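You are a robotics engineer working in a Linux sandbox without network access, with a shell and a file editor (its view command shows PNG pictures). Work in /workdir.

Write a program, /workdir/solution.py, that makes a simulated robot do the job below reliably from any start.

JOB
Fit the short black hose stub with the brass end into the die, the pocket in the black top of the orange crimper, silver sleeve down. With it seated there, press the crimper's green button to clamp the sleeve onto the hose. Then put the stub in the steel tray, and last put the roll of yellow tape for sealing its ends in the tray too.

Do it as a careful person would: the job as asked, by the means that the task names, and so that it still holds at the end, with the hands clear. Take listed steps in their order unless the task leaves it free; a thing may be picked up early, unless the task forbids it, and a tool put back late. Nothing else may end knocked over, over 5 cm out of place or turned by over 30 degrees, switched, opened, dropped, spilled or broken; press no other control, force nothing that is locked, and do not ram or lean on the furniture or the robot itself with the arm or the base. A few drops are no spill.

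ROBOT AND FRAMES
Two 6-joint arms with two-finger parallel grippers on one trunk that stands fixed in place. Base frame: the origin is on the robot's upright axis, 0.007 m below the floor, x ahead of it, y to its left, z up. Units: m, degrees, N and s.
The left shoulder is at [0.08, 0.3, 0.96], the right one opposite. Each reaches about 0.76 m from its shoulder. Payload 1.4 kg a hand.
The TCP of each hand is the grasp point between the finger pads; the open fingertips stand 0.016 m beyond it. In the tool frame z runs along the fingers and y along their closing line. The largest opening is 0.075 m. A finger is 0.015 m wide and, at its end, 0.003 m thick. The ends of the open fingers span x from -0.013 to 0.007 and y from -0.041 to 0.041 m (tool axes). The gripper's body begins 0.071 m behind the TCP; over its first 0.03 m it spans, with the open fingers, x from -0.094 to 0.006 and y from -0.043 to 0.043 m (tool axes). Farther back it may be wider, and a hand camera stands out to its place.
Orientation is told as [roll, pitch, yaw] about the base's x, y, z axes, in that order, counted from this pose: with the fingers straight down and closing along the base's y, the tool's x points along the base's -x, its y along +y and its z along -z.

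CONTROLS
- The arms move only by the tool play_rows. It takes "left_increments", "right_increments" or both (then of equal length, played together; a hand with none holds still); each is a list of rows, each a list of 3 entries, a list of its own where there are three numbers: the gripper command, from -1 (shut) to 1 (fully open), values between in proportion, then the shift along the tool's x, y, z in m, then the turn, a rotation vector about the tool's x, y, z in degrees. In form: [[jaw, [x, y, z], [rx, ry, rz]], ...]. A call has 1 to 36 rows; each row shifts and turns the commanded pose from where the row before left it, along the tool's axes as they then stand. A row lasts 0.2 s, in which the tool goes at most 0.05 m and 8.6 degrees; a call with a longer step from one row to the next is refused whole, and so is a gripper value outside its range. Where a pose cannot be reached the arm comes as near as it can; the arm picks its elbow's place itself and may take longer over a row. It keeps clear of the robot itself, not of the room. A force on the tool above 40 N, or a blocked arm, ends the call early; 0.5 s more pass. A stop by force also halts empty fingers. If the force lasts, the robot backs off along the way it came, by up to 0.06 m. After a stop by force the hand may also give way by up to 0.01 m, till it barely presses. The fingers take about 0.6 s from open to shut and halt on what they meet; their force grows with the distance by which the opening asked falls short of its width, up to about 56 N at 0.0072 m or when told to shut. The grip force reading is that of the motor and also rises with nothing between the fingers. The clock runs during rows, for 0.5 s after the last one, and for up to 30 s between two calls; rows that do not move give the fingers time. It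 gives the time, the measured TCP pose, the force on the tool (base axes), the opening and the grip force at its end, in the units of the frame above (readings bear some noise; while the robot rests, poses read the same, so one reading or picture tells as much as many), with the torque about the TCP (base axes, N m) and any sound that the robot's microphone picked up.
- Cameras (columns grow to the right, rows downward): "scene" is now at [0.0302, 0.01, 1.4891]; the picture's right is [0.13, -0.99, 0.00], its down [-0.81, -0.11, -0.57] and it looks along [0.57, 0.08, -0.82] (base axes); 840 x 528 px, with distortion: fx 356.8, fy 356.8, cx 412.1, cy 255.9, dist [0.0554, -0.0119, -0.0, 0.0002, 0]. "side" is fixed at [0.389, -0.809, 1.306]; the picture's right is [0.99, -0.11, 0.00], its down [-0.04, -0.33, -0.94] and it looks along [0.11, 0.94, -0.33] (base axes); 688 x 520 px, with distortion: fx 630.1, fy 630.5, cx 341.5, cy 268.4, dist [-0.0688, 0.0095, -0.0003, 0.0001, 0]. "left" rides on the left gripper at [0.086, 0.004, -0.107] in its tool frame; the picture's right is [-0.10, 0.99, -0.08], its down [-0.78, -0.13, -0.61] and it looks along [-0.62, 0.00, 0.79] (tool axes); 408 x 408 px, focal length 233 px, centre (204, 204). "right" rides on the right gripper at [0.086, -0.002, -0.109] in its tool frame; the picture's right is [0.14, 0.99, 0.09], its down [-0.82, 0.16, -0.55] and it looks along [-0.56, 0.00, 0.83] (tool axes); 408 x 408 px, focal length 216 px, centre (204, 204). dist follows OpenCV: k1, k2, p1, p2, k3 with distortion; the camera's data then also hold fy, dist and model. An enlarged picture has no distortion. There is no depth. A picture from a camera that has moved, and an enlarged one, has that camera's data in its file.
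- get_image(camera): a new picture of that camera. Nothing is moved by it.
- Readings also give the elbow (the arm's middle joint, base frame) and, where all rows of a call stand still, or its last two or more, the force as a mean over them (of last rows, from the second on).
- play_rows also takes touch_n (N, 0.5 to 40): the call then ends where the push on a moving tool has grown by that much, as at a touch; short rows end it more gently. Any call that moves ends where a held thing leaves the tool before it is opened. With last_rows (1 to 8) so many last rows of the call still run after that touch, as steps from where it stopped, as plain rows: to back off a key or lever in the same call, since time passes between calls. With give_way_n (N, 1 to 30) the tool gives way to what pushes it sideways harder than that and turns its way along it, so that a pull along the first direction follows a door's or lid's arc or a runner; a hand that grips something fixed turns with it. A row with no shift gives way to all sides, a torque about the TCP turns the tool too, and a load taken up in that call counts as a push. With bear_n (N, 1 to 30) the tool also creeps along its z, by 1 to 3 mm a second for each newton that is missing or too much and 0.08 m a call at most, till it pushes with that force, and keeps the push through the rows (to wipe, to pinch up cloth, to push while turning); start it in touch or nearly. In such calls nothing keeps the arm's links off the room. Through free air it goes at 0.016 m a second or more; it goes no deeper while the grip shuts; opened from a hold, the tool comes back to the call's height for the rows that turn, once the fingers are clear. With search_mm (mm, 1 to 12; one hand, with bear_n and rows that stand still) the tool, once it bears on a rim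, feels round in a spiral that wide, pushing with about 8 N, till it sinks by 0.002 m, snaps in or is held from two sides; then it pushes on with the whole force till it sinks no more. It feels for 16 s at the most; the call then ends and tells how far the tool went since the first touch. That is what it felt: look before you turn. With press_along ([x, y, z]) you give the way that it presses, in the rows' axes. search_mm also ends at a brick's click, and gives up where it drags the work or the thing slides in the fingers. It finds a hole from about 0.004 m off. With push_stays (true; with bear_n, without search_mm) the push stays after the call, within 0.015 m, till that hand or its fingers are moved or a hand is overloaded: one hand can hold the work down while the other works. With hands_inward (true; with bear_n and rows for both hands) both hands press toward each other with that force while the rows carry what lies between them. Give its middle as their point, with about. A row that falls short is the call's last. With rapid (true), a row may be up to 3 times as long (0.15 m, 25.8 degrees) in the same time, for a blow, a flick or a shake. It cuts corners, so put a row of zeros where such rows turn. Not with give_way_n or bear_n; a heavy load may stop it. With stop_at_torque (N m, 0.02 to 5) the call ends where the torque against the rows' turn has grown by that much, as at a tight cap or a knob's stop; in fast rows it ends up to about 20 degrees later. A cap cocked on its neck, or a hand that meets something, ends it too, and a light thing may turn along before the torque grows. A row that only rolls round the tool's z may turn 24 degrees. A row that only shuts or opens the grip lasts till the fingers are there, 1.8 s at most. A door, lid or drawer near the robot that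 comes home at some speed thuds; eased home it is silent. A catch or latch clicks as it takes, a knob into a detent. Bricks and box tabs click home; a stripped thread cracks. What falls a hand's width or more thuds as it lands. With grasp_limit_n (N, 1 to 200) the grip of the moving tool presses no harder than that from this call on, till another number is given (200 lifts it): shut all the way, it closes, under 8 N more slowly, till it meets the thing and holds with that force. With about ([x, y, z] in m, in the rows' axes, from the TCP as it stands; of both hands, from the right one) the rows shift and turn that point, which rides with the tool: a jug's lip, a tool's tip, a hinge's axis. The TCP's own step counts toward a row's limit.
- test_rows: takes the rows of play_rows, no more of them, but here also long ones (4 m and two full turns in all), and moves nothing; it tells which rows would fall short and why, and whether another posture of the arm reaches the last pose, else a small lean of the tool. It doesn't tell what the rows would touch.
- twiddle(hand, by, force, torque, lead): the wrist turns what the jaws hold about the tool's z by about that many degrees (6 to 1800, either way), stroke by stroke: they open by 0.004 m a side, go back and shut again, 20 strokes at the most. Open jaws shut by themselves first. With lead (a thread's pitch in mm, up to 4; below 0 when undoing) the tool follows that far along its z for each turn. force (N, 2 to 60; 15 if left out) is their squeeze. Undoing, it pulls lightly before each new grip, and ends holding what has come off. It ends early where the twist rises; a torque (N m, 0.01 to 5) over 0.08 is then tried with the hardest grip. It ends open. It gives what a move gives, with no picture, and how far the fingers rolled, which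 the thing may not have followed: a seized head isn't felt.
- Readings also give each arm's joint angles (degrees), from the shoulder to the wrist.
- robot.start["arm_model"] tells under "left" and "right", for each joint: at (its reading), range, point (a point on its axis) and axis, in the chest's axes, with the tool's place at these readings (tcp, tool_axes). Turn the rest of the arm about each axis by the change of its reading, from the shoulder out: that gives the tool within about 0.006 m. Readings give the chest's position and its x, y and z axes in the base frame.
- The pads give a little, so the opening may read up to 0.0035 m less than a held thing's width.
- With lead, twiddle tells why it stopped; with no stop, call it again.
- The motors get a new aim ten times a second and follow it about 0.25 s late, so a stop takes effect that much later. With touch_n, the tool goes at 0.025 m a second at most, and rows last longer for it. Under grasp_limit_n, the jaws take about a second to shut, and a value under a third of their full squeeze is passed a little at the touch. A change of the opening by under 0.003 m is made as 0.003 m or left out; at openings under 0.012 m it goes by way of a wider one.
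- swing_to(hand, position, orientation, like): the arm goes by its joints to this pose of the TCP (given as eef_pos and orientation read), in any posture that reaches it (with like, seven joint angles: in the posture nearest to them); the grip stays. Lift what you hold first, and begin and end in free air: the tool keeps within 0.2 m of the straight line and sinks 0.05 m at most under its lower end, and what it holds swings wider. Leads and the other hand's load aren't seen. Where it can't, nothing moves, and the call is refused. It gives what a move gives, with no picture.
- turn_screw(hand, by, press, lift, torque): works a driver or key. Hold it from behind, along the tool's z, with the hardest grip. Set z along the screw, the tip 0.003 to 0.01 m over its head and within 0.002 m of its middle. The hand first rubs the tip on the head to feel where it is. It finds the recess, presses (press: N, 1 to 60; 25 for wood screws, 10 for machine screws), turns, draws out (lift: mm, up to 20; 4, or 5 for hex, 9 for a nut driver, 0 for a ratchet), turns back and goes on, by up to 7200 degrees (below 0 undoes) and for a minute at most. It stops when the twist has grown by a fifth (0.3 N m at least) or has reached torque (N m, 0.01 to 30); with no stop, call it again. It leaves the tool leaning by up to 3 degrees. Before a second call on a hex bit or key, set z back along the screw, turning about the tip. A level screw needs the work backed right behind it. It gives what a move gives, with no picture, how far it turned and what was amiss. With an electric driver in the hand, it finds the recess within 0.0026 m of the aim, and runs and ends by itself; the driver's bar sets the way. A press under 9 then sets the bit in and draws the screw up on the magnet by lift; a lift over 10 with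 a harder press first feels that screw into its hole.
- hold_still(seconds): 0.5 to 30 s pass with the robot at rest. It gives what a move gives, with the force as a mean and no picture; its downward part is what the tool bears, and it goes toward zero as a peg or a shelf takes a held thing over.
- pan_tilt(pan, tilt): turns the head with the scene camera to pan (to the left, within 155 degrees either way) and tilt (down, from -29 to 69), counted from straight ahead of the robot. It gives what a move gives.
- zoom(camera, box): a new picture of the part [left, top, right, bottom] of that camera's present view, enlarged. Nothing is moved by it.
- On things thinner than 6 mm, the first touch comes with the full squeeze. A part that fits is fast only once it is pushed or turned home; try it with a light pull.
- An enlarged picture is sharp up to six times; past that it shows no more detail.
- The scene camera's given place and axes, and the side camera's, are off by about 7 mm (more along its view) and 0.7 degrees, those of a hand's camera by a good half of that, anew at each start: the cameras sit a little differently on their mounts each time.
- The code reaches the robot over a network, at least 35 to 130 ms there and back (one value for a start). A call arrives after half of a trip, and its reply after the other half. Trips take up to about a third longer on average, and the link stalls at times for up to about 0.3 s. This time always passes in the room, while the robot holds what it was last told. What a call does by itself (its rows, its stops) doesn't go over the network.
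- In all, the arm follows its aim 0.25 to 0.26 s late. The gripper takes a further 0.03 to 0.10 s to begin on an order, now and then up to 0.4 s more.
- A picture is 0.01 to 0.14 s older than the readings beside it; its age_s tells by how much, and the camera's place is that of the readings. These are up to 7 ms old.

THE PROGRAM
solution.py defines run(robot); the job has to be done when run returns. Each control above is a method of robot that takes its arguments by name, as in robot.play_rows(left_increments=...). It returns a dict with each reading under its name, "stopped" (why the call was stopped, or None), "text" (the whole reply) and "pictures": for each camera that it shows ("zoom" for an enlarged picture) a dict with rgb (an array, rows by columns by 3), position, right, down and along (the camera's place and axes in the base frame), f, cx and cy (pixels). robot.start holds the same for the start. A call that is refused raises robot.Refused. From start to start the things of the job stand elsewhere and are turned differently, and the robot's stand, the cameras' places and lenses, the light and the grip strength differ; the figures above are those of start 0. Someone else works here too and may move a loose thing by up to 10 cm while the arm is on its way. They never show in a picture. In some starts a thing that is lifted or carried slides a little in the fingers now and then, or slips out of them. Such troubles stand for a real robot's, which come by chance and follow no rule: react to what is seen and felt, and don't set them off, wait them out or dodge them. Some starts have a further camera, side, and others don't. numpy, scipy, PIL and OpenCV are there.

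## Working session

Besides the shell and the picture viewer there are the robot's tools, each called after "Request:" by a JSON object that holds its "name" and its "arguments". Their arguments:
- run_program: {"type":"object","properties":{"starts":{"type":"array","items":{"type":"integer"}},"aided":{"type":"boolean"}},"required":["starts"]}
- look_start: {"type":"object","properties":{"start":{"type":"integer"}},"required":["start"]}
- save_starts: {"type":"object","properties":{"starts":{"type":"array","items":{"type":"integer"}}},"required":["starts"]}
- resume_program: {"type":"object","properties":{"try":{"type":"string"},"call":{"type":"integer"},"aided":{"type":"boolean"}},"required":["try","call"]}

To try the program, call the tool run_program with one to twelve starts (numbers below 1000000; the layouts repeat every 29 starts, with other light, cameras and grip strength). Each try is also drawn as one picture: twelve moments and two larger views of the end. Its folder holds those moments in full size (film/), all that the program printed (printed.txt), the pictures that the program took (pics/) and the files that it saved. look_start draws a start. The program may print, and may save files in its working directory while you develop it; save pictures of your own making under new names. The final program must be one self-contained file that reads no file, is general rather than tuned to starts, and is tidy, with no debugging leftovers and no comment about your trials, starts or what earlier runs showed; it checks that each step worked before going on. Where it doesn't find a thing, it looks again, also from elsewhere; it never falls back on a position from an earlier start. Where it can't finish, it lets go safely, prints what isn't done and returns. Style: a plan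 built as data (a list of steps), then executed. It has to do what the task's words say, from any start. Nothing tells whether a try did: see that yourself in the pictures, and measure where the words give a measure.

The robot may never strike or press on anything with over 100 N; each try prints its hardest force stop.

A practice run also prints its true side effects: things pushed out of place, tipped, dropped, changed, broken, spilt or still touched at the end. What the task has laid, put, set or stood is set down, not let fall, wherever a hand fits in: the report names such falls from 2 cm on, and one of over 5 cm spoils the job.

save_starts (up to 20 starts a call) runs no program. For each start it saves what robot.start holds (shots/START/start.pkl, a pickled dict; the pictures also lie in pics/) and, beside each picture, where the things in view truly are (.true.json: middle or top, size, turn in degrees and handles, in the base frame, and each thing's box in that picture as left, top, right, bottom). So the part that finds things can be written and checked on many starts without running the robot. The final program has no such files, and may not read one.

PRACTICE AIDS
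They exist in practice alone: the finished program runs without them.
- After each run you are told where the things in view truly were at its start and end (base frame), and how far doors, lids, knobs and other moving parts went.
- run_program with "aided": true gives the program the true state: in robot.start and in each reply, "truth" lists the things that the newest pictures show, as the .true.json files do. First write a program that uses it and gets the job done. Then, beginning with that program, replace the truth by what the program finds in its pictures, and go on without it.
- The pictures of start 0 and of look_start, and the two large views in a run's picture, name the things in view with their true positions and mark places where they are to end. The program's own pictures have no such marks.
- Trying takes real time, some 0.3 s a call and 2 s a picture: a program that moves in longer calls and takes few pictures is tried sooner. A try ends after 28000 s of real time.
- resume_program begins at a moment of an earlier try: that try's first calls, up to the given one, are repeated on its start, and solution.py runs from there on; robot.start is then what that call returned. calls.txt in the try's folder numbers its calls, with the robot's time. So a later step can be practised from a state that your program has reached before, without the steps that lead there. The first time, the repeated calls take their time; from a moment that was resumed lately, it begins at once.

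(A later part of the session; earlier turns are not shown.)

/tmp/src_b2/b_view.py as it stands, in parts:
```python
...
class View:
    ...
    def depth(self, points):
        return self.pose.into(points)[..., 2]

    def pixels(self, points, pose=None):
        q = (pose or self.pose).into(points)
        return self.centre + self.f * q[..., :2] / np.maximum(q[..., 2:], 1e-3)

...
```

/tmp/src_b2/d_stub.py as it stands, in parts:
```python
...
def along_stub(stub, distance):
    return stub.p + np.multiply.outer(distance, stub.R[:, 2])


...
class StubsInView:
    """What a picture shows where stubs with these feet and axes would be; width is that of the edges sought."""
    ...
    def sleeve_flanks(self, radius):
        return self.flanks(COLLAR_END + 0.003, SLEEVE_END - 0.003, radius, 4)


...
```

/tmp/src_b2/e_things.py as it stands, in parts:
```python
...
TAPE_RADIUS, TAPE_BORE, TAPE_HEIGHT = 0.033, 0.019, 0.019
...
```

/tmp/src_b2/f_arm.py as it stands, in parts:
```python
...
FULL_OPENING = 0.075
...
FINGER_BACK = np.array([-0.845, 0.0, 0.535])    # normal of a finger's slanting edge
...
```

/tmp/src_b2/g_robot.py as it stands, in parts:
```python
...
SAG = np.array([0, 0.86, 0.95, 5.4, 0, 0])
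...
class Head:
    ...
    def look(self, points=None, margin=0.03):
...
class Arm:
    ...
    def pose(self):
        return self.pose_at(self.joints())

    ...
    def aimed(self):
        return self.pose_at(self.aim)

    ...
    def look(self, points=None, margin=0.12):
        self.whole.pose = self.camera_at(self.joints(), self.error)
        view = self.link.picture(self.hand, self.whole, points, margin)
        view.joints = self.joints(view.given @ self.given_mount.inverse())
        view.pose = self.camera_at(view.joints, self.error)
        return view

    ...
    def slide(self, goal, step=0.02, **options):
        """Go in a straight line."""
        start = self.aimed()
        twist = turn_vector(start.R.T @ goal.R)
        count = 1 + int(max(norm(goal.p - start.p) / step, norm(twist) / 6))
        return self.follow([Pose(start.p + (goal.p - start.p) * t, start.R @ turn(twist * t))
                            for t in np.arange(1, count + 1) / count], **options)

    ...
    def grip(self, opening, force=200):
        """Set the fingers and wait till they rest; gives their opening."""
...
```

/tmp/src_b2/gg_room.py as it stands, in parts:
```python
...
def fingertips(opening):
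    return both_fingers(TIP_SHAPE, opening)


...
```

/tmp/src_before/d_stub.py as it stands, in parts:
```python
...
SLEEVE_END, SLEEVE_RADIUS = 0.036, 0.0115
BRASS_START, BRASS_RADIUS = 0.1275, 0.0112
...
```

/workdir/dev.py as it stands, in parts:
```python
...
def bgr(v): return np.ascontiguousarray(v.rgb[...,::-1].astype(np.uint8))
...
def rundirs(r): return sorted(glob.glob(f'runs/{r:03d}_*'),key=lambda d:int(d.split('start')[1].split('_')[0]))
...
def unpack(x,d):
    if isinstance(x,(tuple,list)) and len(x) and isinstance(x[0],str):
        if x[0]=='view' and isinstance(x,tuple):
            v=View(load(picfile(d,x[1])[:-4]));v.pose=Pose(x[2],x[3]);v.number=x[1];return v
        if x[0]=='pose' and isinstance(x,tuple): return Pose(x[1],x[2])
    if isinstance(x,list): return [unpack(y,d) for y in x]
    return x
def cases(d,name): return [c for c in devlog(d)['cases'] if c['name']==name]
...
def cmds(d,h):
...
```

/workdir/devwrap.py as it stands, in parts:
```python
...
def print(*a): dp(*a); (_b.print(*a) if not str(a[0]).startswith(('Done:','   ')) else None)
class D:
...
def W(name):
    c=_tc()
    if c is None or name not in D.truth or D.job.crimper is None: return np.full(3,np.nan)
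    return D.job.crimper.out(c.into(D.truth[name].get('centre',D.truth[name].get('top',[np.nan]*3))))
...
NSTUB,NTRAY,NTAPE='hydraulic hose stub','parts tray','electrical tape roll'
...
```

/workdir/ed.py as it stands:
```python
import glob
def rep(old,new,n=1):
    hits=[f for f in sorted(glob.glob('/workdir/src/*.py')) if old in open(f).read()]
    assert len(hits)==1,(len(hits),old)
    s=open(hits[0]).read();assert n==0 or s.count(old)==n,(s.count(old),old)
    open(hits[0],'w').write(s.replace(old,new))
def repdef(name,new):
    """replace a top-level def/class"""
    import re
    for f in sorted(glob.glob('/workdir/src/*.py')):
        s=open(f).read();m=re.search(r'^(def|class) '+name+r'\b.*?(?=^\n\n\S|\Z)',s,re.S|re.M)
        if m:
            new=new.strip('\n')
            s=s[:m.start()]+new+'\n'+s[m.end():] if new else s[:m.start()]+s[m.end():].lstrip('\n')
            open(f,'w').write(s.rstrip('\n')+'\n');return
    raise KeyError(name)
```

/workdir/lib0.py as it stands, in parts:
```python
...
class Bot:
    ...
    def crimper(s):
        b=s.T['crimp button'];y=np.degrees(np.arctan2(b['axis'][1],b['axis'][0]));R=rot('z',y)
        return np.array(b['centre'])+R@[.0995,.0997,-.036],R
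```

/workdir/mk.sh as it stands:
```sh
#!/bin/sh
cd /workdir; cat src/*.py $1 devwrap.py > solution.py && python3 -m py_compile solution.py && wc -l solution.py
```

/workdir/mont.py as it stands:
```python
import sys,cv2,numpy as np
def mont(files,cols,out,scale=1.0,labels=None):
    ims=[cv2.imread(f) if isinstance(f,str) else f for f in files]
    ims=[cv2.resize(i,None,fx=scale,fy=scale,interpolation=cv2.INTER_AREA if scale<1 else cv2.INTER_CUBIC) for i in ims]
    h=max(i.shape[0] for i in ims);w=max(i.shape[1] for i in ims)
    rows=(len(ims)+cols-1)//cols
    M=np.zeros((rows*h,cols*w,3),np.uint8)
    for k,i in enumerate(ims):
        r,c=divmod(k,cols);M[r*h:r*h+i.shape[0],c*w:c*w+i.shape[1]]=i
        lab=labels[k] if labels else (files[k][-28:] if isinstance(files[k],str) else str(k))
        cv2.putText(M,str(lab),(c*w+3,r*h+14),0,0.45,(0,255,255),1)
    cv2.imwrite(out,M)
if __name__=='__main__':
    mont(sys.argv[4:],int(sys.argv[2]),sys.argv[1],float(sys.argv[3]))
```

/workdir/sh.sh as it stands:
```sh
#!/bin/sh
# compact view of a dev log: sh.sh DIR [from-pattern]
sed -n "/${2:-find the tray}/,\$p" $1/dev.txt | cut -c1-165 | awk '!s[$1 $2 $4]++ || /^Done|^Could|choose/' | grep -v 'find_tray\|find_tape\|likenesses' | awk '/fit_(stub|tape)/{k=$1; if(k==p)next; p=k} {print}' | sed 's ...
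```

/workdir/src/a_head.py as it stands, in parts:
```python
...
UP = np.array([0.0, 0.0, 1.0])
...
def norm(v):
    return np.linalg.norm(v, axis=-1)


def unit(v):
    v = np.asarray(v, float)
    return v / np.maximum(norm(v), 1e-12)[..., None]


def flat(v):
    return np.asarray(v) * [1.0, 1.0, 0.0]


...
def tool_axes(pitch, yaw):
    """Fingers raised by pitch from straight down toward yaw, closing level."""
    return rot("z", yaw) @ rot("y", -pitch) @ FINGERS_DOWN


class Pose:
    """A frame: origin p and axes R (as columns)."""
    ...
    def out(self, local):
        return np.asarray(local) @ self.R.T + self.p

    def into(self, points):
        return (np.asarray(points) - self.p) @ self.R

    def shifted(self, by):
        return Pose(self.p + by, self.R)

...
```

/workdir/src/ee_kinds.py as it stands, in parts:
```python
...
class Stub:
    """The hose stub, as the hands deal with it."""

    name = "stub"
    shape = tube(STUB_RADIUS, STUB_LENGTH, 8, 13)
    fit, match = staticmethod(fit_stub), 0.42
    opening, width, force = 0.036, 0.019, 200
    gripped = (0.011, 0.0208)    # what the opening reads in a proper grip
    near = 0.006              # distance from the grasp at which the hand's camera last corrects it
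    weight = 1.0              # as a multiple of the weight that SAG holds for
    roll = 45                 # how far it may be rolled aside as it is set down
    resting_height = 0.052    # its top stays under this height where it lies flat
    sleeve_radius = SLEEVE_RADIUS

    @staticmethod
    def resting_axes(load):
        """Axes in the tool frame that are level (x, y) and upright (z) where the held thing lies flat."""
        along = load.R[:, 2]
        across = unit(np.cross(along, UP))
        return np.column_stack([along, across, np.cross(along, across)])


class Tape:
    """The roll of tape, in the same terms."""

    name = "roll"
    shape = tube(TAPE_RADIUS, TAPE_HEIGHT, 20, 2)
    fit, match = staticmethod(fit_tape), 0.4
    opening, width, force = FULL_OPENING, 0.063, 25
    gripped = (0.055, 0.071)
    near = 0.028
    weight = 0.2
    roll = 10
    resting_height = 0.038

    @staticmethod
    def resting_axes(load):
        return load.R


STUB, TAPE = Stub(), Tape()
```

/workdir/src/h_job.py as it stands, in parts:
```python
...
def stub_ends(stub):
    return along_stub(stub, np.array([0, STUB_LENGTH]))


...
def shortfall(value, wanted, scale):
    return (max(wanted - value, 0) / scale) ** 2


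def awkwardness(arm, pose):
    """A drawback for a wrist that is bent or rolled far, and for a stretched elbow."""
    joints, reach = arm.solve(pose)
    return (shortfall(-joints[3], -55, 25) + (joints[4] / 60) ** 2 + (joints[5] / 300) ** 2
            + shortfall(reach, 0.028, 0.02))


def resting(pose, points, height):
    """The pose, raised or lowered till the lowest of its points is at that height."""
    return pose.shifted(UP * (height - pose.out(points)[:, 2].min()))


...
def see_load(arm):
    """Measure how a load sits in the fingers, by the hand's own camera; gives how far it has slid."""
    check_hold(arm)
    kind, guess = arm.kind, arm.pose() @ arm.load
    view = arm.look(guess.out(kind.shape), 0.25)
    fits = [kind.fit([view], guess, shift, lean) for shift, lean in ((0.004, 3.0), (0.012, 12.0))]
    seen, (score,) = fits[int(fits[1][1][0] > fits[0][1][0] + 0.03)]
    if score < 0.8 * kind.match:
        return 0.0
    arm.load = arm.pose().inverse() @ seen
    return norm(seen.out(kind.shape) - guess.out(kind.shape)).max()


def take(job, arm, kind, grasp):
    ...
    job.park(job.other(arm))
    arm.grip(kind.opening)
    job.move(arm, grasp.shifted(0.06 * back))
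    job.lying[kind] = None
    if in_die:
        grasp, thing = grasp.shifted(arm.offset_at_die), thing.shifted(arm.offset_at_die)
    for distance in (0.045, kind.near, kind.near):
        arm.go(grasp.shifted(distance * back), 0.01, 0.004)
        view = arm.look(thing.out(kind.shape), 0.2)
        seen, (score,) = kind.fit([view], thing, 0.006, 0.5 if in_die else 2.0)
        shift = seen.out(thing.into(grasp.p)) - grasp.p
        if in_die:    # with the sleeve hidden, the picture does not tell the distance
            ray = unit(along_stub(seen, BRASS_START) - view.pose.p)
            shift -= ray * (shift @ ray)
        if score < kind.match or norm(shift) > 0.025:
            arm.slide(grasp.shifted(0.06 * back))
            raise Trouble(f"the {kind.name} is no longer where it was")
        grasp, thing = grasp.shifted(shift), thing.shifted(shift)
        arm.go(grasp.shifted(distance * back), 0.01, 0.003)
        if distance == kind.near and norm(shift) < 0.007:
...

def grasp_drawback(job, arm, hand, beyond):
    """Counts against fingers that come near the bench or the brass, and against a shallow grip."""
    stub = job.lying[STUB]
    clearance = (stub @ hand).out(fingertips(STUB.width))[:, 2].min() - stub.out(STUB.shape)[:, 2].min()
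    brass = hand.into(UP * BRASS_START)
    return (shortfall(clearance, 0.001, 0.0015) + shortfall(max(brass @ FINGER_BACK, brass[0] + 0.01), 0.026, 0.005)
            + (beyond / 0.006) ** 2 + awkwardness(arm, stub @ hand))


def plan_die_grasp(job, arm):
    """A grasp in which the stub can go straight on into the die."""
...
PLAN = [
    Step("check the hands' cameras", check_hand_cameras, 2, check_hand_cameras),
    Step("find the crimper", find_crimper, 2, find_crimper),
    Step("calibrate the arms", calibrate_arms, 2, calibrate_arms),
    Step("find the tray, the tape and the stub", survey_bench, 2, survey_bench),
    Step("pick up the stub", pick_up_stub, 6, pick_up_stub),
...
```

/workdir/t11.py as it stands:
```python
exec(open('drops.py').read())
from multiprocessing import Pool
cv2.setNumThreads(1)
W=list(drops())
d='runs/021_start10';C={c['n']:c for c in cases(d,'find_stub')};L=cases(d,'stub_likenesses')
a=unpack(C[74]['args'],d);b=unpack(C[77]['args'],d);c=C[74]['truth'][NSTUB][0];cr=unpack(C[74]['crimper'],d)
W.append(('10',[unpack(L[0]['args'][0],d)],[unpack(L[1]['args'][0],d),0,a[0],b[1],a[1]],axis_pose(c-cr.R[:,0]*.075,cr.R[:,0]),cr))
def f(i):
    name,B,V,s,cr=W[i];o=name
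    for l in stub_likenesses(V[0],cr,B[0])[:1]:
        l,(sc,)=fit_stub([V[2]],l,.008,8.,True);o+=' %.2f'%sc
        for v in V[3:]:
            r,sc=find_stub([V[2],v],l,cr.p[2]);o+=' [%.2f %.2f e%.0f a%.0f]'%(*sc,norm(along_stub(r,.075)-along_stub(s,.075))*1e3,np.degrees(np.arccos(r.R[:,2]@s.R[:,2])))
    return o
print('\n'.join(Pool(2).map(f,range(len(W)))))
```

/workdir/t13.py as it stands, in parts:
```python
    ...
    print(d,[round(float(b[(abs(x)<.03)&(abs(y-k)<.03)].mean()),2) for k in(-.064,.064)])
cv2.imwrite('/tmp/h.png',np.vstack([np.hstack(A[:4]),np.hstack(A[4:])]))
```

```bash
cd /workdir && cat > p2.py <<'E'
from ed import *
rep('''    gripped = (0.011, 0.0208)    # what the opening reads in a proper grip
    near = 0.006              # distance from the grasp at which the hand's camera last corrects it
    weight = 1.0              # as a multiple of the weight that SAG holds for
    roll = 45                 # how far it may be rolled aside as it is set down
    resting_height = 0.052    # its top stays under this height where it lies flat
    sleeve_radius = SLEEVE_RADIUS
''','''    gripped = 0.011, 0.0208    # what the opening reads in a proper grip
    near = 0.006               # distance from the grasp at which the hand's camera last corrects it
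    weight = 1.0               # as a multiple of the weight that SAG holds for
    roll = 45                  # how far it may be rolled aside as it is set down
    resting_height = 0.052     # its top stays under this height where it lies flat
    sleeve_radius = SLEEVE_RADIUS

    @staticmethod
    def shows_in(view, pose):
        return norm(flat(unit(pose.into(view.pose.p) - UP * HOSE_MIDDLE))) > END_ON
''')
rep('''    gripped = (0.055, 0.071)
''','''    gripped = 0.055, 0.071
''')
rep('''    resting_height = 0.038
''','''    resting_height = 0.038

    @staticmethod
    def shows_in(view, pose):
        return pose.into(view.pose.p)[2] > TAPE_HEIGHT
''')
rep('''    if score < 0.8 * kind.match:
        return 0.0''','''    if score < 0.8 * kind.match or not kind.shows_in(view, guess):
        return 0.0''')
rep('''        view = arm.look(thing.out(kind.shape), 0.2)
''','''        view = arm.look(thing.out(kind.shape), 0.2)
        if not kind.shows_in(view, thing):
            continue
''')
repdef('grasp_drawback','''
def grasp_drawback(job, arm, hand, beyond):
    """Counts against fingers near the bench or the brass, a shallow grip and a camera that sees the stub end on."""
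    stub = job.lying[STUB]
    clearance = (stub @ hand).out(fingertips(STUB.width))[:, 2].min() - stub.out(STUB.shape)[:, 2].min()
    brass = hand.into(UP * BRASS_START)
    broadside = norm(flat(unit(hand.out(arm.mount.p) - UP * HOSE_MIDDLE)))
    return (shortfall(clearance, 0.001, 0.0015) + shortfall(max(brass @ FINGER_BACK, brass[0] + 0.01), 0.026, 0.005)
            + (beyond / 0.006) ** 2 + shortfall(broadside, END_ON + 0.1, 0.25) + awkwardness(arm, stub @ hand))
''')
E
python3 p2.py; python3 - <<'E'
exec(open('/workdir/dev.py').read())
for tilt in (0,20,30,40,50):
    axes=tool_axes(tilt,0);hand=resting(Pose(axes@[.002,0,-.006],axes),fingertips(FULL_OPENING),.0025)
    print(tilt,hand.out([.086,0,-.108]))
E
./mk.sh
```

```text
2075 solution.pyTraceback (most recent call last):
  File "<stdin>", line 1, in <module>
  File "<string>", line 2, in <module>
  File "/workdir/src/ee_kinds.py", line 36, in <module>
    class Tape:
    ...<18 lines>...
            return load.R
  File "/workdir/src/ee_kinds.py", line 42, in Tape
    opening, width, force = FULL_OPENING, 0.063, 25
                            ^^^^^^^^^^^^
NameError: name 'FULL_OPENING' is not defined
```

```bash
cd /workdir && mv src/ee_kinds.py src/ff_kinds.py && ls src && ./mk.sh && python3 -c "exec(open('solution.py').read())" && rm -f dev.txt && python3 t11.py
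```

```text
a_head.py
b_view.py
c_crimper.py
d_stub.py
e_things.py
f_arm.py
ff_kinds.py
g_robot.py
gg_room.py
h_job.py
2075 solution.py
29@60 0.62 [0.53 0.63 e5 a1] [0.59 0.58 e2 a2]
31@63 0.50 [0.55 0.51 e1 a3] [0.58 0.55 e2 a2]
31@98 0.59 [0.58 0.51 e1 a2] [0.58 0.35 e1 a1]
33@59 0.67 [0.67 0.51 e2 a1] [0.63 0.66 e4 a3]
36@64 0.72 [0.69 0.61 e2 a0] [0.69 0.66 e2 a0]
36@91 0.62 [0.60 0.58 e1 a4] [0.61 0.64 e1 a1]
36@119 0.66 [0.65 0.51 e0 a1] [0.66 0.65 e3 a0]
39@61 0.62 [0.62 0.58 e3 a5] [0.61 0.58 e1 a4]
39@90 0.68 [0.66 0.64 e2 a0] [0.66 0.64 e3 a1]
39@117 0.56 [0.58 0.55 e2 a3] [0.58 0.59 e1 a3]
39@178 0.55 [0.55 0.19 e3 a2] [0.55 0.44 e2 a2]
39@254 0.59 [0.58 0.54 e1 a2] [0.57 0.54 e2 a3]
42@60 0.68 [0.65 0.67 e5 a1] [0.68 0.60 e5 a0]
42@88 0.71 [0.71 0.67 e4 a3] [0.71 0.61 e4 a3]
42@115 0.67 [0.67 0.61 e4 a1] [0.65 0.65 e4 a1]
42@142 0.50 [0.60 0.59 e3 a3] [0.60 0.40 e2 a3]
44@61 0.63 [0.62 0.56 e1 a3] [0.63 0.46 e4 a4]
47@59 0.72 [0.72 0.66 e2 a0] [0.72 0.67 e0 a0]
47@87 0.71 [0.70 0.64 e2 a1] [0.70 0.64 e3 a0]
10 0.53 [0.52 0.53 e1 a4] [0.50 0.44 e4 a4]
```

Request:
{"name": "run_program", "arguments": {"starts": [10,18,4,2,13,6,11,12], "aided": true}}

```text
start 10: the program ran to its end; ended at 249 s after 160 calls; force stops 0; side effects: none; picture: runs/023_start10/film.png
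truly, at the start (base frame, m): hydraulic hose stub middle [0.549, -0.117, 0.969], turned -84.0 degrees; crimp button middle [0.672, -0.28, 0.924], slid to -0.0 (shut 0.0, open 0.004); parts tray middle [0.56, 0.088, 0.905], turned -82.0 degrees; electrical tape roll middle [0.672, 0.335, 0.897], turned 131.0 degrees; crimper jaw middle [0.777, -0.225, 0.967], slid to 0.0 (shut 0.0, open 0.018); rusty brake rotor middle [0.629, -0.659, 0.906], turned 33.0 degrees
truly, at the end (base frame, m): hydraulic hose stub middle [0.56, 0.067, 0.903], turned -153.0 degrees; crimp button middle [0.672, -0.28, 0.924], slid to -0.0 (shut 0.0, open 0.004); parts tray middle [0.559, 0.088, 0.905], turned -82.0 degrees; electrical tape roll middle [0.58, 0.152, 0.901], turned 132.0 degrees
truly, parts that move: crimp button slides from 0 (shut) to 4 (open) mm: -0 at the start, -0 to 4 on the way, -0 at the end; crimper jaw slides from 0 (shut) to 18 (open) mm: 0 at the start, 0 to 14.2 on the way, 0.7 at the end; drill chuck turns from 0 (shut) to 360 (open) degrees: 0 at the start, 0 to 0 on the way, 0 at the end; drill quill slides from 0 (shut) to 85 (open) mm: -0 at the start, -0 to -0 on the way, -0 at the end
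calls 160 time 247.7

start 18: the program ran to its end; ended at 231 s after 159 calls; force stops 0; side effects: none; picture: runs/023_start18/film.png
truly, at the start (base frame, m): hydraulic hose stub middle [0.441, 0.012, 0.969], turned -84.0 degrees; crimper die top [0.683, -0.03, 0.948], turned -86.0 degrees; crimp button middle [0.59, -0.136, 0.924], slid to -0.0 (shut 0.0, open 0.004); parts tray middle [0.422, 0.196, 0.905], turned 85.0 degrees; electrical tape roll middle [0.442, 0.396, 0.897], turned -19.0 degrees; rusty brake rotor middle [0.605, -0.526, 0.906], turned 58.0 degrees; wheel spacer middle [0.624, 0.434, 0.896], turned 113.0 degrees; drill chuck middle [0.578, 0.665, 1.18], turned to 0.0 degrees (shut 0.0, open 360.0)
truly, at the end (base frame, m): hydraulic hose stub middle [0.445, 0.173, 0.903], turned 160.0 degrees; crimp button middle [0.59, -0.136, 0.924], slid to -0.0 (shut 0.0, open 0.004); parts tray middle [0.42, 0.198, 0.905], turned 84.0 degrees; electrical tape roll middle [0.4, 0.252, 0.901], turned -37.0 degrees; drill chuck middle [0.578, 0.665, 1.18], turned to 0.0 degrees (shut 0.0, open 360.0); drill press switch middle [0.515, 0.661, 1.358], turned to 0.0 degrees (shut 0.0, open 90.0); drill quill middle [0.578, 0.665, 1.303], slid to -0.0 (shut 0.0, open 0.085); rusty brake rotor middle [0.605, -0.526, 0.906], turned 58.0 degrees
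truly, parts that move: crimp button slides from 0 (shut) to 4 (open) mm: -0 at the start, -0 to 4 on the way, -0 at the end; drill chuck turns from 0 (shut) to 360 (open) degrees: 0 at the start, 0 to 0 on the way, 0 at the end; drill press switch turns from 0 (shut) to 90 (open) degrees: 0 at the start, 0 to 0 on the way, 0 at the end; drill quill slides from 0 (shut) to 85 (open) mm: -0 at the start, -0 to -0 on the way, -0 at the end; crimper jaw slides from 0 (shut) to 18 (open) mm: 0 at the start, 0 to 13.6 on the way, 0.6 at the end
calls 159 time 229.9

start 4: the program ran to its end; ended at 221 s after 146 calls; force stops 0; side effects: none; picture: runs/023_start4/film.png
truly, at the start (base frame, m): hydraulic hose stub middle [0.46, -0.037, 0.951], turned -84.0 degrees; crimper die top [0.694, -0.105, 0.93], turned -93.0 degrees; crimp button middle [0.59, -0.2, 0.906], slid to -0.0 (shut 0.0, open 0.004); parts tray middle [0.491, 0.147, 0.888], turned 92.0 degrees; electrical tape roll middle [0.514, 0.402, 0.88], turned 76.0 degrees; rusty brake rotor middle [0.514, -0.592, 0.888], turned 120.0 degrees; wheel spacer middle [0.704, 0.419, 0.878], turned 117.0 degrees; crimper jaw middle [0.692, -0.139, 0.949], slid to 0.0 (shut 0.0, open 0.018)
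truly, at the end (base frame, m): hydraulic hose stub middle [0.484, 0.126, 0.886], turned -163.0 degrees; crimp button middle [0.59, -0.2, 0.906], slid to -0.0 (shut 0.0, open 0.004); parts tray middle [0.49, 0.147, 0.888], turned 92.0 degrees; electrical tape roll middle [0.514, 0.216, 0.884], turned 105.0 degrees; rusty brake rotor middle [0.514, -0.592, 0.888], turned 120.0 degrees; drill press switch middle [0.602, 0.6, 1.34], turned to 0.0 degrees (shut 0.0, open 90.0); drill chuck middle [0.665, 0.597, 1.162], turned to 0.0 degrees (shut 0.0, open 360.0)
truly, parts that move: crimp button slides from 0 (shut) to 4 (open) mm: -0 at the start, -0 to 4 on the way, -0 at the end; crimper jaw slides from 0 (shut) to 18 (open) mm: 0 at the start, 0 to 14.2 on the way, 0.7 at the end; drill press switch turns from 0 (shut) to 90 (open) degrees: 0 at the start, 0 to 0 on the way, 0 at the end; drill chuck turns from 0 (shut) to 360 (open) degrees: 0 at the start, 0 to 0 on the way, 0 at the end; drill quill slides from 0 (shut) to 85 (open) mm: -0 at the start, -0 to -0 on the way, -0 at the end; drill feed lever turns from 0 (shut) to 85 (open) degrees: -0 at the start, -0 to -0 on the way, -0 at the end
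calls 146 time 219.9

start 2: the program ran to its end; ended at 260 s after 168 calls; force stops 0; side effects: none; picture: runs/023_start2/film.png
truly, at the start (base frame, m): hydraulic hose stub middle [0.58, -0.174, 0.959], turned -86.0 degrees; crimp button middle [0.736, -0.315, 0.914], slid to -0.0 (shut 0.0, open 0.004); parts tray middle [0.579, 0.058, 0.895], turned -151.0 degrees; electrical tape roll middle [0.54, 0.239, 0.887], turned 54.0 degrees; wheel spacer middle [0.751, 0.287, 0.886], turned 134.0 degrees; crimper jaw middle [0.828, -0.239, 0.957], slid to 0.0 (shut 0.0, open 0.018); drill chuck middle [0.686, 0.485, 1.169], turned to 0.0 degrees (shut 0.0, open 360.0)
truly, at the end (base frame, m): hydraulic hose stub middle [0.541, 0.038, 0.893], turned -104.0 degrees; crimp button middle [0.736, -0.315, 0.914], slid to -0.0 (shut 0.0, open 0.004); parts tray middle [0.579, 0.058, 0.895], turned -151.0 degrees; electrical tape roll middle [0.597, 0.094, 0.891], turned 29.0 degrees; drill press switch middle [0.624, 0.478, 1.348], turned to -0.0 degrees (shut 0.0, open 90.0); drill chuck middle [0.686, 0.485, 1.169], turned to 0.0 degrees (shut 0.0, open 360.0)
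truly, parts that move: crimp button slides from 0 (shut) to 4 (open) mm: -0 at the start, -0 to 4 on the way, -0 at the end; crimper jaw slides from 0 (shut) to 18 (open) mm: 0 at the start, 0 to 14.2 on the way, 0.7 at the end; drill chuck turns from 0 (shut) to 360 (open) degrees: 0 at the start, 0 to 0 on the way, 0 at the end; drill press switch turns from 0 (shut) to 90 (open) degrees: -0 at the start, -0 to -0 on the way, -0 at the end; drill quill slides from 0 (shut) to 85 (open) mm: -0 at the start, -0 to -0 on the way, -0 at the end; drill feed lever turns from 0 (shut) to 85 (open) degrees: -0 at the start, -0 to -0 on the way, -0 at the end
calls 168 time 259.0

start 13: the program ran to its end; ended at 230 s after 158 calls; force stops 0; side effects: none; picture: runs/023_start13/film.png
truly, at the start (base frame, m): hydraulic hose stub middle [0.493, -0.034, 0.954], turned -78.0 degrees; crimper die top [0.739, -0.067, 0.933], turned -84.0 degrees; crimp button middle [0.65, -0.177, 0.909], slid to -0.0 (shut 0.0, open 0.004); parts tray middle [0.508, 0.185, 0.891], turned 94.0 degrees; electrical tape roll middle [0.456, 0.39, 0.883], turned 11.0 degrees; rusty brake rotor middle [0.608, -0.546, 0.891], turned 54.0 degrees; wheel spacer middle [0.702, 0.388, 0.881], turned 109.0 degrees; crimper jaw middle [0.742, -0.101, 0.952], slid to 0.0 (shut 0.0, open 0.018)
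truly, at the end (base frame, m): hydraulic hose stub middle [0.52, 0.17, 0.889], turned 23.0 degrees; crimp button middle [0.65, -0.177, 0.909], slid to -0.0 (shut 0.0, open 0.004); parts tray middle [0.508, 0.185, 0.891], turned 94.0 degrees; electrical tape roll middle [0.479, 0.121, 0.887], turned -13.0 degrees; drill chuck middle [0.605, 0.623, 1.165], turned to 0.0 degrees (shut 0.0, open 360.0); drill press switch middle [0.543, 0.616, 1.343], turned to 0.0 degrees (shut 0.0, open 90.0); drill quill middle [0.605, 0.623, 1.288], slid to -0.0 (shut 0.0, open 0.085); rusty brake rotor middle [0.608, -0.546, 0.891], turned 54.0 degrees
truly, parts that move: crimp button slides from 0 (shut) to 4 (open) mm: -0 at the start, -0 to 3.9 on the way, -0 at the end; crimper jaw slides from 0 (shut) to 18 (open) mm: 0 at the start, 0 to 14.1 on the way, 0.7 at the end; drill chuck turns from 0 (shut) to 360 (open) degrees: 0 at the start, 0 to 0 on the way, 0 at the end; drill press switch turns from 0 (shut) to 90 (open) degrees: 0 at the start, 0 to 0 on the way, 0 at the end; drill quill slides from 0 (shut) to 85 (open) mm: -0 at the start, -0 to -0 on the way, -0 at the end; drill feed lever turns from 0 (shut) to 85 (open) degrees: -0 at the start, -0 to -0 on the way, -0 at the end
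calls 158 time 228.5

start 6: the program ran to its end; ended at 286 s after 165 calls; force stops 0; side effects: none; picture: runs/023_start6/film.png
truly, at the start (base frame, m): hydraulic hose stub middle [0.48, -0.041, 0.955], turned -75.0 degrees; crimp button middle [0.623, -0.192, 0.91], slid to -0.0 (shut 0.0, open 0.004); parts tray middle [0.497, 0.205, 0.892], turned -16.0 degrees; electrical tape roll middle [0.545, 0.385, 0.884], turned -123.0 degrees; rusty brake rotor middle [0.552, -0.554, 0.892], turned 38.0 degrees; wheel spacer middle [0.703, 0.389, 0.882], turned 136.0 degrees
truly, at the end (base frame, m): hydraulic hose stub middle [0.48, 0.224, 0.89], turned -119.0 degrees; crimp button middle [0.623, -0.192, 0.91], slid to -0.0 (shut 0.0, open 0.004); parts tray middle [0.498, 0.206, 0.892], turned -17.0 degrees; electrical tape roll middle [0.431, 0.193, 0.888], turned -88.0 degrees; rusty brake rotor middle [0.552, -0.554, 0.892], turned 38.0 degrees; drill chuck middle [0.65, 0.608, 1.166], turned to 0.0 degrees (shut 0.0, open 360.0); drill press switch middle [0.588, 0.607, 1.344], turned to 0.0 degrees (shut 0.0, open 90.0); drill quill middle [0.65, 0.608, 1.289], slid to -0.0 (shut 0.0, open 0.085)
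truly, parts that move: crimp button slides from 0 (shut) to 4 (open) mm: -0 at the start, -0 to 4 on the way, -0 at the end; drill chuck turns from 0 (shut) to 360 (open) degrees: 0 at the start, 0 to 0 on the way, 0 at the end; drill press switch turns from 0 (shut) to 90 (open) degrees: 0 at the start, 0 to 0 on the way, 0 at the end; drill quill slides from 0 (shut) to 85 (open) mm: -0 at the start, -0 to -0 on the way, -0 at the end; drill feed lever turns from 0 (shut) to 85 (open) degrees: -0 at the start, -0 to -0 on the way, -0 at the end; crimper jaw slides from 0 (shut) to 18 (open) mm: 0 at the start, 0 to 14.2 on the way, 0.7 at the end
calls 165 time 284.5

start 11: the program ran to its end; ended at 229 s after 147 calls; force stops 0; side effects: none; picture: runs/023_start11/film.png
truly, at the start (base frame, m): hydraulic hose stub middle [0.424, -0.011, 0.962], turned -74.0 degrees; crimper die top [0.663, -0.047, 0.941], turned -86.0 degrees; crimp button middle [0.571, -0.154, 0.917], slid to -0.0 (shut 0.0, open 0.004); parts tray middle [0.459, 0.246, 0.899], turned -3.0 degrees; electrical tape roll middle [0.363, 0.478, 0.891], turned -151.0 degrees; rusty brake rotor middle [0.575, -0.481, 0.899], turned 138.0 degrees; drill chuck middle [0.556, 0.647, 1.173], turned to 0.0 degrees (shut 0.0, open 360.0); wheel spacer middle [0.604, 0.421, 0.889], turned 64.0 degrees; crimper jaw middle [0.666, -0.082, 0.96], slid to 0.0 (shut 0.0, open 0.018)
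truly, at the end (base frame, m): hydraulic hose stub middle [0.423, 0.253, 0.897], turned -51.0 degrees; crimper die top [0.663, -0.047, 0.941], turned -86.0 degrees; crimp button middle [0.571, -0.154, 0.917], slid to -0.0 (shut 0.0, open 0.004); parts tray middle [0.457, 0.246, 0.899], turned -3.0 degrees; electrical tape roll middle [0.51, 0.237, 0.895], turned 173.0 degrees; drill chuck middle [0.556, 0.647, 1.173], turned to 0.0 degrees (shut 0.0, open 360.0); drill quill middle [0.556, 0.647, 1.296], slid to -0.0 (shut 0.0, open 0.085); rusty brake rotor middle [0.575, -0.481, 0.899], turned 138.0 degrees; wheel spacer middle [0.604, 0.421, 0.889], turned 64.0 degrees
truly, parts that move: crimp button slides from 0 (shut) to 4 (open) mm: -0 at the start, -0 to 4 on the way, -0 at the end; drill chuck turns from 0 (shut) to 360 (open) degrees: 0 at the start, 0 to 0 on the way, 0 at the end; crimper jaw slides from 0 (shut) to 18 (open) mm: 0 at the start, 0 to 14.2 on the way, 0.7 at the end; drill quill slides from 0 (shut) to 85 (open) mm: -0 at the start, -0 to -0 on the way, -0 at the end; drill press switch turns from 0 (shut) to 90 (open) degrees: 0 at the start, 0 to 0 on the way, 0 at the end
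calls 147 time 227.5

start 12: the program ran to its end; ended at 254 s after 148 calls; force stops 0; side effects: none; picture: runs/023_start12/film.png
truly, at the start (base frame, m): hydraulic hose stub middle [0.466, -0.06, 0.969], turned -95.0 degrees; crimp button middle [0.588, -0.229, 0.924], slid to -0.0 (shut 0.0, open 0.004); parts tray middle [0.526, 0.207, 0.906], turned 165.0 degrees; electrical tape roll middle [0.581, 0.385, 0.898], turned -24.0 degrees; rusty brake rotor middle [0.514, -0.635, 0.906], turned 130.0 degrees; crimper jaw middle [0.693, -0.173, 0.967], slid to 0.0 (shut 0.0, open 0.018); wheel spacer middle [0.74, 0.31, 0.896], turned 36.0 degrees
truly, at the end (base frame, m): hydraulic hose stub middle [0.506, 0.216, 0.904], turned 64.0 degrees; crimp button middle [0.588, -0.229, 0.924], slid to -0.0 (shut 0.0, open 0.004); parts tray middle [0.527, 0.207, 0.906], turned 165.0 degrees; electrical tape roll middle [0.455, 0.188, 0.902], turned 171.0 degrees; rusty brake rotor middle [0.514, -0.635, 0.906], turned 130.0 degrees
truly, parts that move: crimp button slides from 0 (shut) to 4 (open) mm: -0 at the start, -0 to 4 on the way, -0 at the end; crimper jaw slides from 0 (shut) to 18 (open) mm: 0 at the start, 0 to 13.4 on the way, 0.7 at the end; drill chuck turns from 0 (shut) to 360 (open) degrees: 0 at the start, 0 to 0 on the way, 0 at the end; drill press switch turns from 0 (shut) to 90 (open) degrees: 0 at the start, 0 to 0 on the way, 0 at the end; drill quill slides from 0 (shut) to 85 (open) mm: -0 at the start, -0 to -0 on the way, -0 at the end
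calls 148 time 253.2
```

```bash
cd /workdir && python3 summ.py 23
```

```text
2: mount0.42 G17.0 L99/3/-7°(s7) L97/5/-11°(s9) off17,-3,15 q24 let h136 t7.0 m9,-1 | J14 J14 | G16.6(lag20) L57/11/-7° L57/15/-4°(s9) let h19 t87.0 m2,-4 | G63.3 L3/10 L-1/14(s5) let h13 t0.0 m0,0
4: G16.8 L89/4/-22°(s7) off-3,1,3 q65 let h135 t1.0 m1,0 | J14 J14 | l:c4.2,l0.4 G17.2 L82/1/-13° L79/12/-21°(s21) let h23 t91.0 m12,-7 | G60.6 L1/9 let h15 t2.0 m0,-1
6: G16.8 L92/0/-18° off1,-0,5 q44 let h136 t2.0 m2,-1 | J14 J14 | l:c6.2,l0.3 G16.8 L79/-0/-12° let h26 t88.0 m38,-10 | G65.1 L-1/10 let h14 t1.0 m0,0
10: mount0.48 G16.8 L93/2/-17° off5,3,8 q29 let h135 t3.0 m7,0 | J14 J14 | G16.8 L83/2/-9°(s7) let h24 t90.0 m21,-9 | l:c3.0,l0.8 G60.9 L1/9 l:c1.8,l0.5 let h14 t1.0 m1,-1
11: G18.2 L92/0/-18° off2,1,4 q65 let h135 t1.0 m1,0 | J14 J14 | r:c1.6,l0.8 G17.1 L82/0/-12° let h20 t87.0 m4,-4 | G65.5 L-1/12 let h15 t1.0 m0,-1
12: G17.8 L90/-1/-20° off1,-4,2 q63 let h136 t2.0 m3,0 | J14 J14 | l:c3.8,l0.4 r:c3.1,l0.6 G16.8 L84/3/-12° r:c2.5,l0.4 let h23 t85.0 m26,-7 | l:c5.1,l0.8 G65.0 L1/12 l:c4.0,l0.3 let h15 t2.0 m1,-1
13: G16.6 L93/1/-17° off-5,-7,13 q26 let h136 t2.0 m2,-1 | J14 J14 | l:c8.5,l0.1 G16.6 L70/3/-7°(s5) let h23 t91.0 m34,-7 | G64.0 L-2/9 let h14 t0.0 m0,0
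18: G17.9 L92/-0/-22°(s5) L93/-4/-24°(s5) L90/-2/-20°(s6) off1,2,7 q46 let h135 t2.0 m4,0 | J14 J14 | G16.8 L82/-2/-10° L79/3/-13°(s9) let h20 t90.0 m3,-5 | G65.0 L-2/9 let h14 t1.0 m0,-1
```

```bash
cd /workdir && ./sh.sh runs/023_start2 "pick up the stub" | head -50
```

```text
Done: pick up the stub.
 [48] align_to_crimper 0.0s 0.95
 [49] fit_stub 0.1s score [0.7] foot [-253.9 53.8 73.1] lean 6.0 (true 1) err [-5.5 -2.7 1.6]
 [49] slid 8.6 mid [22.1 0.4 9.5] axis [-98.3 0.1 -18.3] open 0.017
 [51] fit_stub 0.1s score [0.7] foot [ -0.1 1.1 139.6] lean 10.4 (true 8) err [12.4 -3.1 13.4]
 [51] slid 4.6 mid [21.3 0.7 11.7] axis [-97.7 0.1 -21.3] open 0.017
 [58] fit_stub 0.3s score [0.45, 0.65] foot [-13.6 2.2 108. ] lean 8.9 (true 7) err [-1.2 1.9 -0.9]
 [61] fit_stub 0.3s score [0.48, 0.66] foot [ -3.2 -1.6 126.1] lean 12.4 (true 11) err [-2. 1.5 -0.7]
 [68] fit_stub 0.3s score [0.49, 0.64] foot [-2.9 -1.1 97.2] lean 10.1 (true 9) err [-2.7 1.8 0. ]
 [71] fit_stub 0.3s score [0.46, 0.59] foot [-3.4 -2. 77.4] lean 8.7 (true 7) err [-3.5 2.6 -0.4]
 [74] fit_stub 0.3s score [0.43, 0.54] foot [-0.2 -1.5 60.6] lean 8.3 (true 7) err [-2.8 1.8 -1.2]
 offset [16.7 -2.6 15.2] q2 24
 [74] let_go lag [ 0.4 -0.7 7.4] F [-7.1, -0.4, -0.5] true height 136.0 tilt 7
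 moved [ 9. 0. -1.]
Done: seat the stub in the die.
 [77] choose_pose 0.5s right pitch 71 q [ -1. 44.8 91.4 -32.1 11.5 -70.7] reach 115 leeway [0.9 1. 1. ] cost 0.2
 [78] grip 0.0 lag [-2. -0.3 -3.4]
Done: bring the hand to the button.
 [84] fit_stub 0.3s score [0.62, 0.65] foot [-1.6 0.7 58.7] lean 0.9 (true 0) err [-0.6 0. -1.3]
Done: see that the stub is seated.
 ~~ call 86 heard: click
 [88] jaw_travel 0.0s 14.0 true 0.0141 tip [ 3.1 0.7 -1.7] F [-14.4, -0.3, 2.2]
 [90] jaw_travel 0.0s 14.0 true 0.0142 tip [ 3.1 0.7 -1.7] F [-13.8, -0.2, 3.6]
Done: press the green button.
 [93] fit_stub 0.2s score [0.63, 0.63] foot [-0.3 5.4 59. ] lean 0.2 (true 0) err [ 0.3 -0.4 -1. ]
Done: see that the stub stayed seated.
 [93] choose_pose 1.7s None cost inf
 [93] choose_pose 3.2s right pitch 88 q [ 7. 65.2 39. -16.9 1.4 3.3] reach 13 leeway [0.6 1.1 2.2] cost 1.1
 [93] choose_pose 7.2s right pitch 34 q [25.5 55.7 47.5 45.1 24.5 48.6] reach 23 leeway [0.8 1. 1. ] cost 1.4
 [98] fit_stub 0.1s score [0.55] foot [15. 4.3 76.1] lean 0.5 (true 0) err [15.7 -0.5 16.1]
 [107] fit_stub 0.1s score [0.58] foot [13.3 2.6 75.2] lean 0.1 (true 0) err [13.8 -1.9 15.2]
 [111] grip 0.0166 lag [ -1.2 0.8 -20.3]
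 [113] fit_stub 0.1s score [0.69] foot [ 21.9 2.1 168.2] lean 13.5 (true 11) err [12.1 -1.3 16.1]
 [113] slid 4.5 mid [-17.8 1.2 8.6] axis [-99.3 1.6 -11.5] open 0.0166
Done: take the clamped stub.
 [113] choose_pose 6.6s right pitch 34 q [25.5 55.3 48.1 48.9 28.6 48.7] reach 24 leeway [0.8 1. 1. ] cost 1.3
 [116] fit_stub 0.1s score [0.61] foot [-322.3 302.1 59.1] lean 84.3 (true 85) err [5.9 6.4 5.6]
 [116] slid 9.3 mid [-18.2 0.9 13.8] axis [-99.8 -0.6 -6.3] open 0.0163
 [116] choose_pose 7.7s right pitch 34 q [25.5 54.8 48.4 48.9 28. 47.9] reach 24 leeway [0.9 1.1 1.1] cost 0.9
 [119] fit_stub 0.1s score [0.61] foot [-324.2 298.5 60.3] lean 83.2 (true 84) err [5.9 5.9 5.1]
 [119] slid 1.8 mid [-18. 0.8 13.6] axis [-99.9 0.9 -4.8] open 0.0163
 [121] fit_stub 0.2s score [0.44] foot [-335.8 294.2 58.7] lean 83.0 (true 84) err [-4.7 2. 3.8]
 [125] fit_stub 0.1s score [0.66] foot [-312.7 302.6 19.5] lean 86.2 (true 87) err [11. 6.3 5.5]
 [125] slid 2.4 mid [-18.7 1.1 14.6] axis [-99.8 -0.7 -5.9] open 0.0163
 [125] let_go lag [ 0.6 -0.1 10.2] F [-0.3, -1.1, 2.9] true height 19.000000000000018 tilt 87
 moved [-0. 2. -4.]
Done: lay the stub in the tray.
 [131] fit_stub 0.1s score [0.6] foot [-327.9 298.9 16.8] lean 91.6 (true 91) err [-2.9 1.2 -0.3]
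Done: see that the stub is in the tray.
 [134] fit_tape 0.1s score [0.8] at [534.3 241.2 868.3] err [-0.6 1.4 -9.3] yaw -0/54.0
```

```bash
cd /workdir && cat > t14.py <<'E'
exec(open('dev.py').read())
A=[]
for d in rundirs(int(sys.argv[1])):
    C=[c for c in cases(d,'fit_stub')][-1]
    v=unpack(C['args'],d)[0][0];s,sc=unpack(C['result'],d)
    S=StubsInView(v,s.p[None],s.R[None,:,2],.0006)
    p=v.pixels(along_stub(s,.025));k=v.f/v.depth(s.p)*.035
    im=cv2.resize(cv2.getRectSubPix(bgr(v),(int(2*k),int(2*k)),tuple(map(float,p))),(200,200),interpolation=cv2.INTER_CUBIC)
    cv2.putText(im,d.split('start')[1]+' %.2f %.2f'%(S.sleeve_flanks(SLEEVE_RADIUS)[0],S.sleeve_flanks(CRIMPED_RADIUS)[0]),(2,14),0,.45,(0,255,255));A.append(im)
while len(A)%4:A.append(0*im)
cv2.imwrite('/tmp/h.png',np.vstack([np.hstack(A[i:i+4]) for i in range(0,len(A),4)]))
E
python3 t14.py 23
```

```text
(no output)
```

View /tmp/h.png

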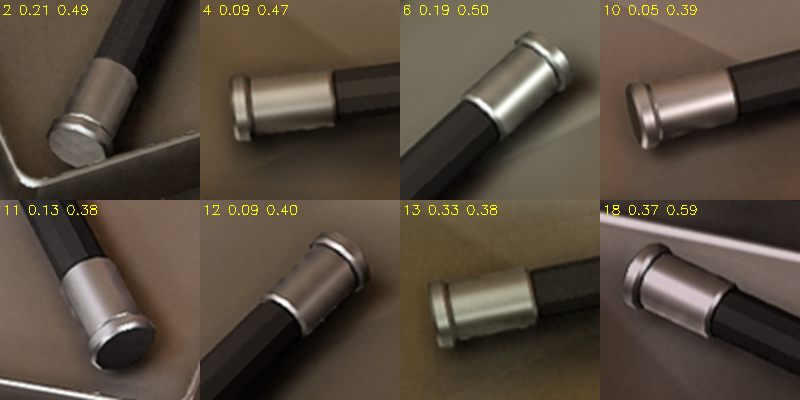

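```bash
cd /workdir && python3 - <<'E'
exec(open('dev.py').read())
np.set_printoptions(precision=1,suppress=True)
d='runs/023_start2'
for n,Q,q,r in cmds(d,'right'):
    if 50<=n<=75 or 94<=n<=113: print(n,len(Q),'cmd',Q[-1][1:4],'ik',q[1:4],'read',r['right_joint angles'][1:5],'z %.0f'%(r['right_eef_pos'][2]*1e3),'F',r['right_force'])
E
```

```text
50 9 cmd [61.5 23.6  0.5] ik [59.6 27.5  0.2] read [59.4, 0.0, 27.8, 0.0] z 1134 F [-9.4, -0.1, -2.5]
52 3 cmd [57.6 30.4 -2.7] ik [58.5 32.8 -2. ] read [58.5, 0.0, 32.9, -2.1] z 1111 F [-4.9, 0.1, -4.5]
53 2 cmd [57.3 29.1 -1.5] ik [57.9 31.2 -1.2] read [57.9, 0.0, 31.3, -1.2] z 1128 F [9.5, 1.9, 0.4]
54 2 cmd [59.6 28.6 -1.3] ik [58.4 30.9 -0.8] read [58.5, 0.0, 30.7, -0.7] z 1124 F [4.2, 1.0, 1.2]
55 2 cmd [60.2 28.1 -1.3] ik [59.4 30.2 -0.6] read [59.3, 0.0, 30.4, -0.8] z 1117 F [-7.2, -0.7, -2.6]
56 2 cmd [58.2 29.2 -2.6] ik [59.1 31.1 -1.6] read [58.8, 0.0, 31.7, -1.9] z 1117 F [3.6, 0.2, -2.2]
59 4 cmd [61.5 26.1 -5.1] ik [60.6 28.2 -4. ] read [60.5, 0.0, 28.4, -4.2] z 1133 F [-8.7, -0.7, -0.9]
62 4 cmd [62.1 30.4 -7.7] ik [61.1 32.3 -6.9] read [61.0, 0.0, 32.4, -7.0] z 1104 F [2.0, -0.5, 1.5]
63 2 cmd [60.  29.2 -6.3] ik [60.9 32.2 -6.1] read [60.8, 0.0, 32.4, -6.3] z 1104 F [-7.7, -1.2, -4.7]
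64 2 cmd [60.1 28.6 -7.6] ik [60.5 31.  -6.6] read [60.4, 0.0, 31.2, -6.7] z 1121 F [8.0, 1.3, -0.4]
65 2 cmd [62.3 28.3 -6.2] ik [60.8 31.2 -6.2] read [60.8, 0.0, 31.2, -6.2] z 1114 F [-9.6, -0.7, -1.4]
66 2 cmd [62.7 27.9 -5.9] ik [61.7 30.5 -5.4] read [61.7, 0.0, 30.6, -5.5] z 1105 F [-9.0, -1.2, -3.0]
69 6 cmd [66.6 23.2 -2. ] ik [65.  26.5 -2.7] read [64.9, 0.0, 26.7, -2.8] z 1086 F [-7.9, -1.1, -1.6]
72 6 cmd [68.8 22.7 -3. ] ik [67.9 24.  -2.5] read [67.8, 0.0, 24.2, -2.6] z 1071 F [-7.1, -0.4, -0.5]
75 2 cmd [67.9 24.  -2.5] ik [67.8 24.  -2.6] read [67.7, 0.0, 24.3, -2.7] z 1071 F [5.2, 0.7, 1.2]
95 1 cmd [ 35.4 107.8 -39.9] ik [ 36.1 107.6 -39.5] read [36.1, 0.0, 107.7, -39.6] z 937 F [5.1, 0.6, -1.7]
96 22 cmd [ 47.2  74.6 -33.6] ik [ 45.9  74.7 -33.3] read [45.8, 0.0, 74.7, -33.3] z 1038 F [-0.2, 0.3, 3.1]
97 5 cmd [ 54.8  56.5 -22.8] ik [ 53.8  57.2 -23.3] read [53.8, 0.0, 57.3, -23.4] z 1050 F [-10.0, -0.5, -0.9]
99 2 cmd [ 52.3  58.1 -23.1] ik [ 53.6  57.8 -22.9] read [53.6, 0.0, 57.8, -22.9] z 1046 F [7.2, 1.6, -1.6]
100 2 cmd [ 52.1  56.9 -24.2] ik [ 53.4  56.5 -23.3] read [53.4, 0.0, 56.5, -23.3] z 1061 F [5.2, 1.3, -1.9]
101 2 cmd [ 52.1  58.3 -24.4] ik [ 52.9  58.  -23.7] read [53.0, 0.0, 58.0, -23.8] z 1056 F [8.0, 0.8, -0.2]
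102 5 cmd [74.1 19.5 -4.7] ik [72.2 22.5 -6.3] read [71.9, 0.0, 23.1, -6.6] z 1044 F [-6.9, -0.6, 0.0]
103 2 cmd [72.  19.5 -5.9] ik [71.9 20.8 -6.5] read [71.3, 0.0, 21.9, -7.1] z 1063 F [5.9, 1.0, -0.8]
104 2 cmd [74.4 19.5 -4.4] ik [71.6 23.5 -7.1] read [71.6, 0.0, 23.6, -7.2] z 1045 F [2.3, 0.2, 2.0]
105 2 cmd [72.3 19.5 -4.3] ik [71.8 20.  -4.5] read [71.7, 0.0, 20.3, -4.6] z 1062 F [-4.1, -0.6, 0.5]
106 2 cmd [74.8 19.5 -5.7] ik [73.8 20.9 -6.6] read [73.4, 0.0, 22.0, -7.1] z 1036 F [0.6, 0.2, 0.3]
108 2 cmd [71.9 20.1 -6.3] ik [72.1 21.  -6.2] read [72.0, 0.0, 21.3, -6.3] z 1056 F [-7.4, -0.6, -1.1]
109 3 cmd [74.6 19.5 -5. ] ik [71.9 25.  -7.6] read [71.9, 0.0, 25.1, -7.7] z 1031 F [-3.9, -0.1, -0.4]
110 1 cmd [74.6 19.5 -5. ] ik [72.1 24.1 -6.6] read [72.1, 0.0, 24.2, -6.7] z 1032 F [-6.8, -0.6, -0.4]
111 1 cmd [74.6 19.5 -5. ] ik [72.1 24.1 -6.6] read [72.1, 0.0, 24.2, -6.7] z 1032 F [-6.8, -1.4, 0.2]
112 9 cmd [ 64.   26.9 -16.5] ik [ 64.7  29.1 -15.3] read [64.7, 0.0, 29.1, -15.3] z 1121 F [9.9, 1.4, -0.6]
```

```bash
cd /workdir && cat > e10.py <<'E'

# practice only: lets go on purpose to exercise the recovery
import sys as _sys
class X: plan=None
_see0=see_load
def see_load(arm):
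    job=D.job
    if X.plan is None:
        rng=np.random.default_rng(int(abs(job.link.robot.start['pictures']['scene']['position'][0])*1e6)+SALT);X.plan=list(rng.choice(DROPS));print('   PLAN',X.plan)
    f=_sys._getframe(2).f_code.co_name;crimped=STUB.sleeve_radius==CRIMPED_RADIUS
    tag={('take',0):'A',('take',1):'C',('hover_over',1):'D'}.get((f,crimped)) if arm.kind is STUB else {'take':'T','hover_over':'U'}.get(f)
    if f=='seat_stub' and norm(flat(arm.pose().p-job.crimper.p))<.06: tag='B'
    if X.plan and tag==X.plan[0]:
        X.plan.pop(0);print('   STAGE',tag);arm.grip(.04 if arm.kind is STUB else .075);arm.slide(arm.aimed().shifted(UP*.02));arm.load=None
    return _see0(arm)
_loc0=locate_stub
def locate_stub(job):
    _loc0(job);print('   LIES',job.crimper.into(stub_ends(job.lying[STUB])).ravel()*1e3);print('   FOUND%.0f'%(norm(along_stub(job.lying[STUB],.075)-W(NSTUB))*1e3))
DROPS=['ACT','ACU','ADT','CDU','ACT','BCT'];SALT=0
E
./mk.sh e10.py
```

```text
2094 solution.py
```

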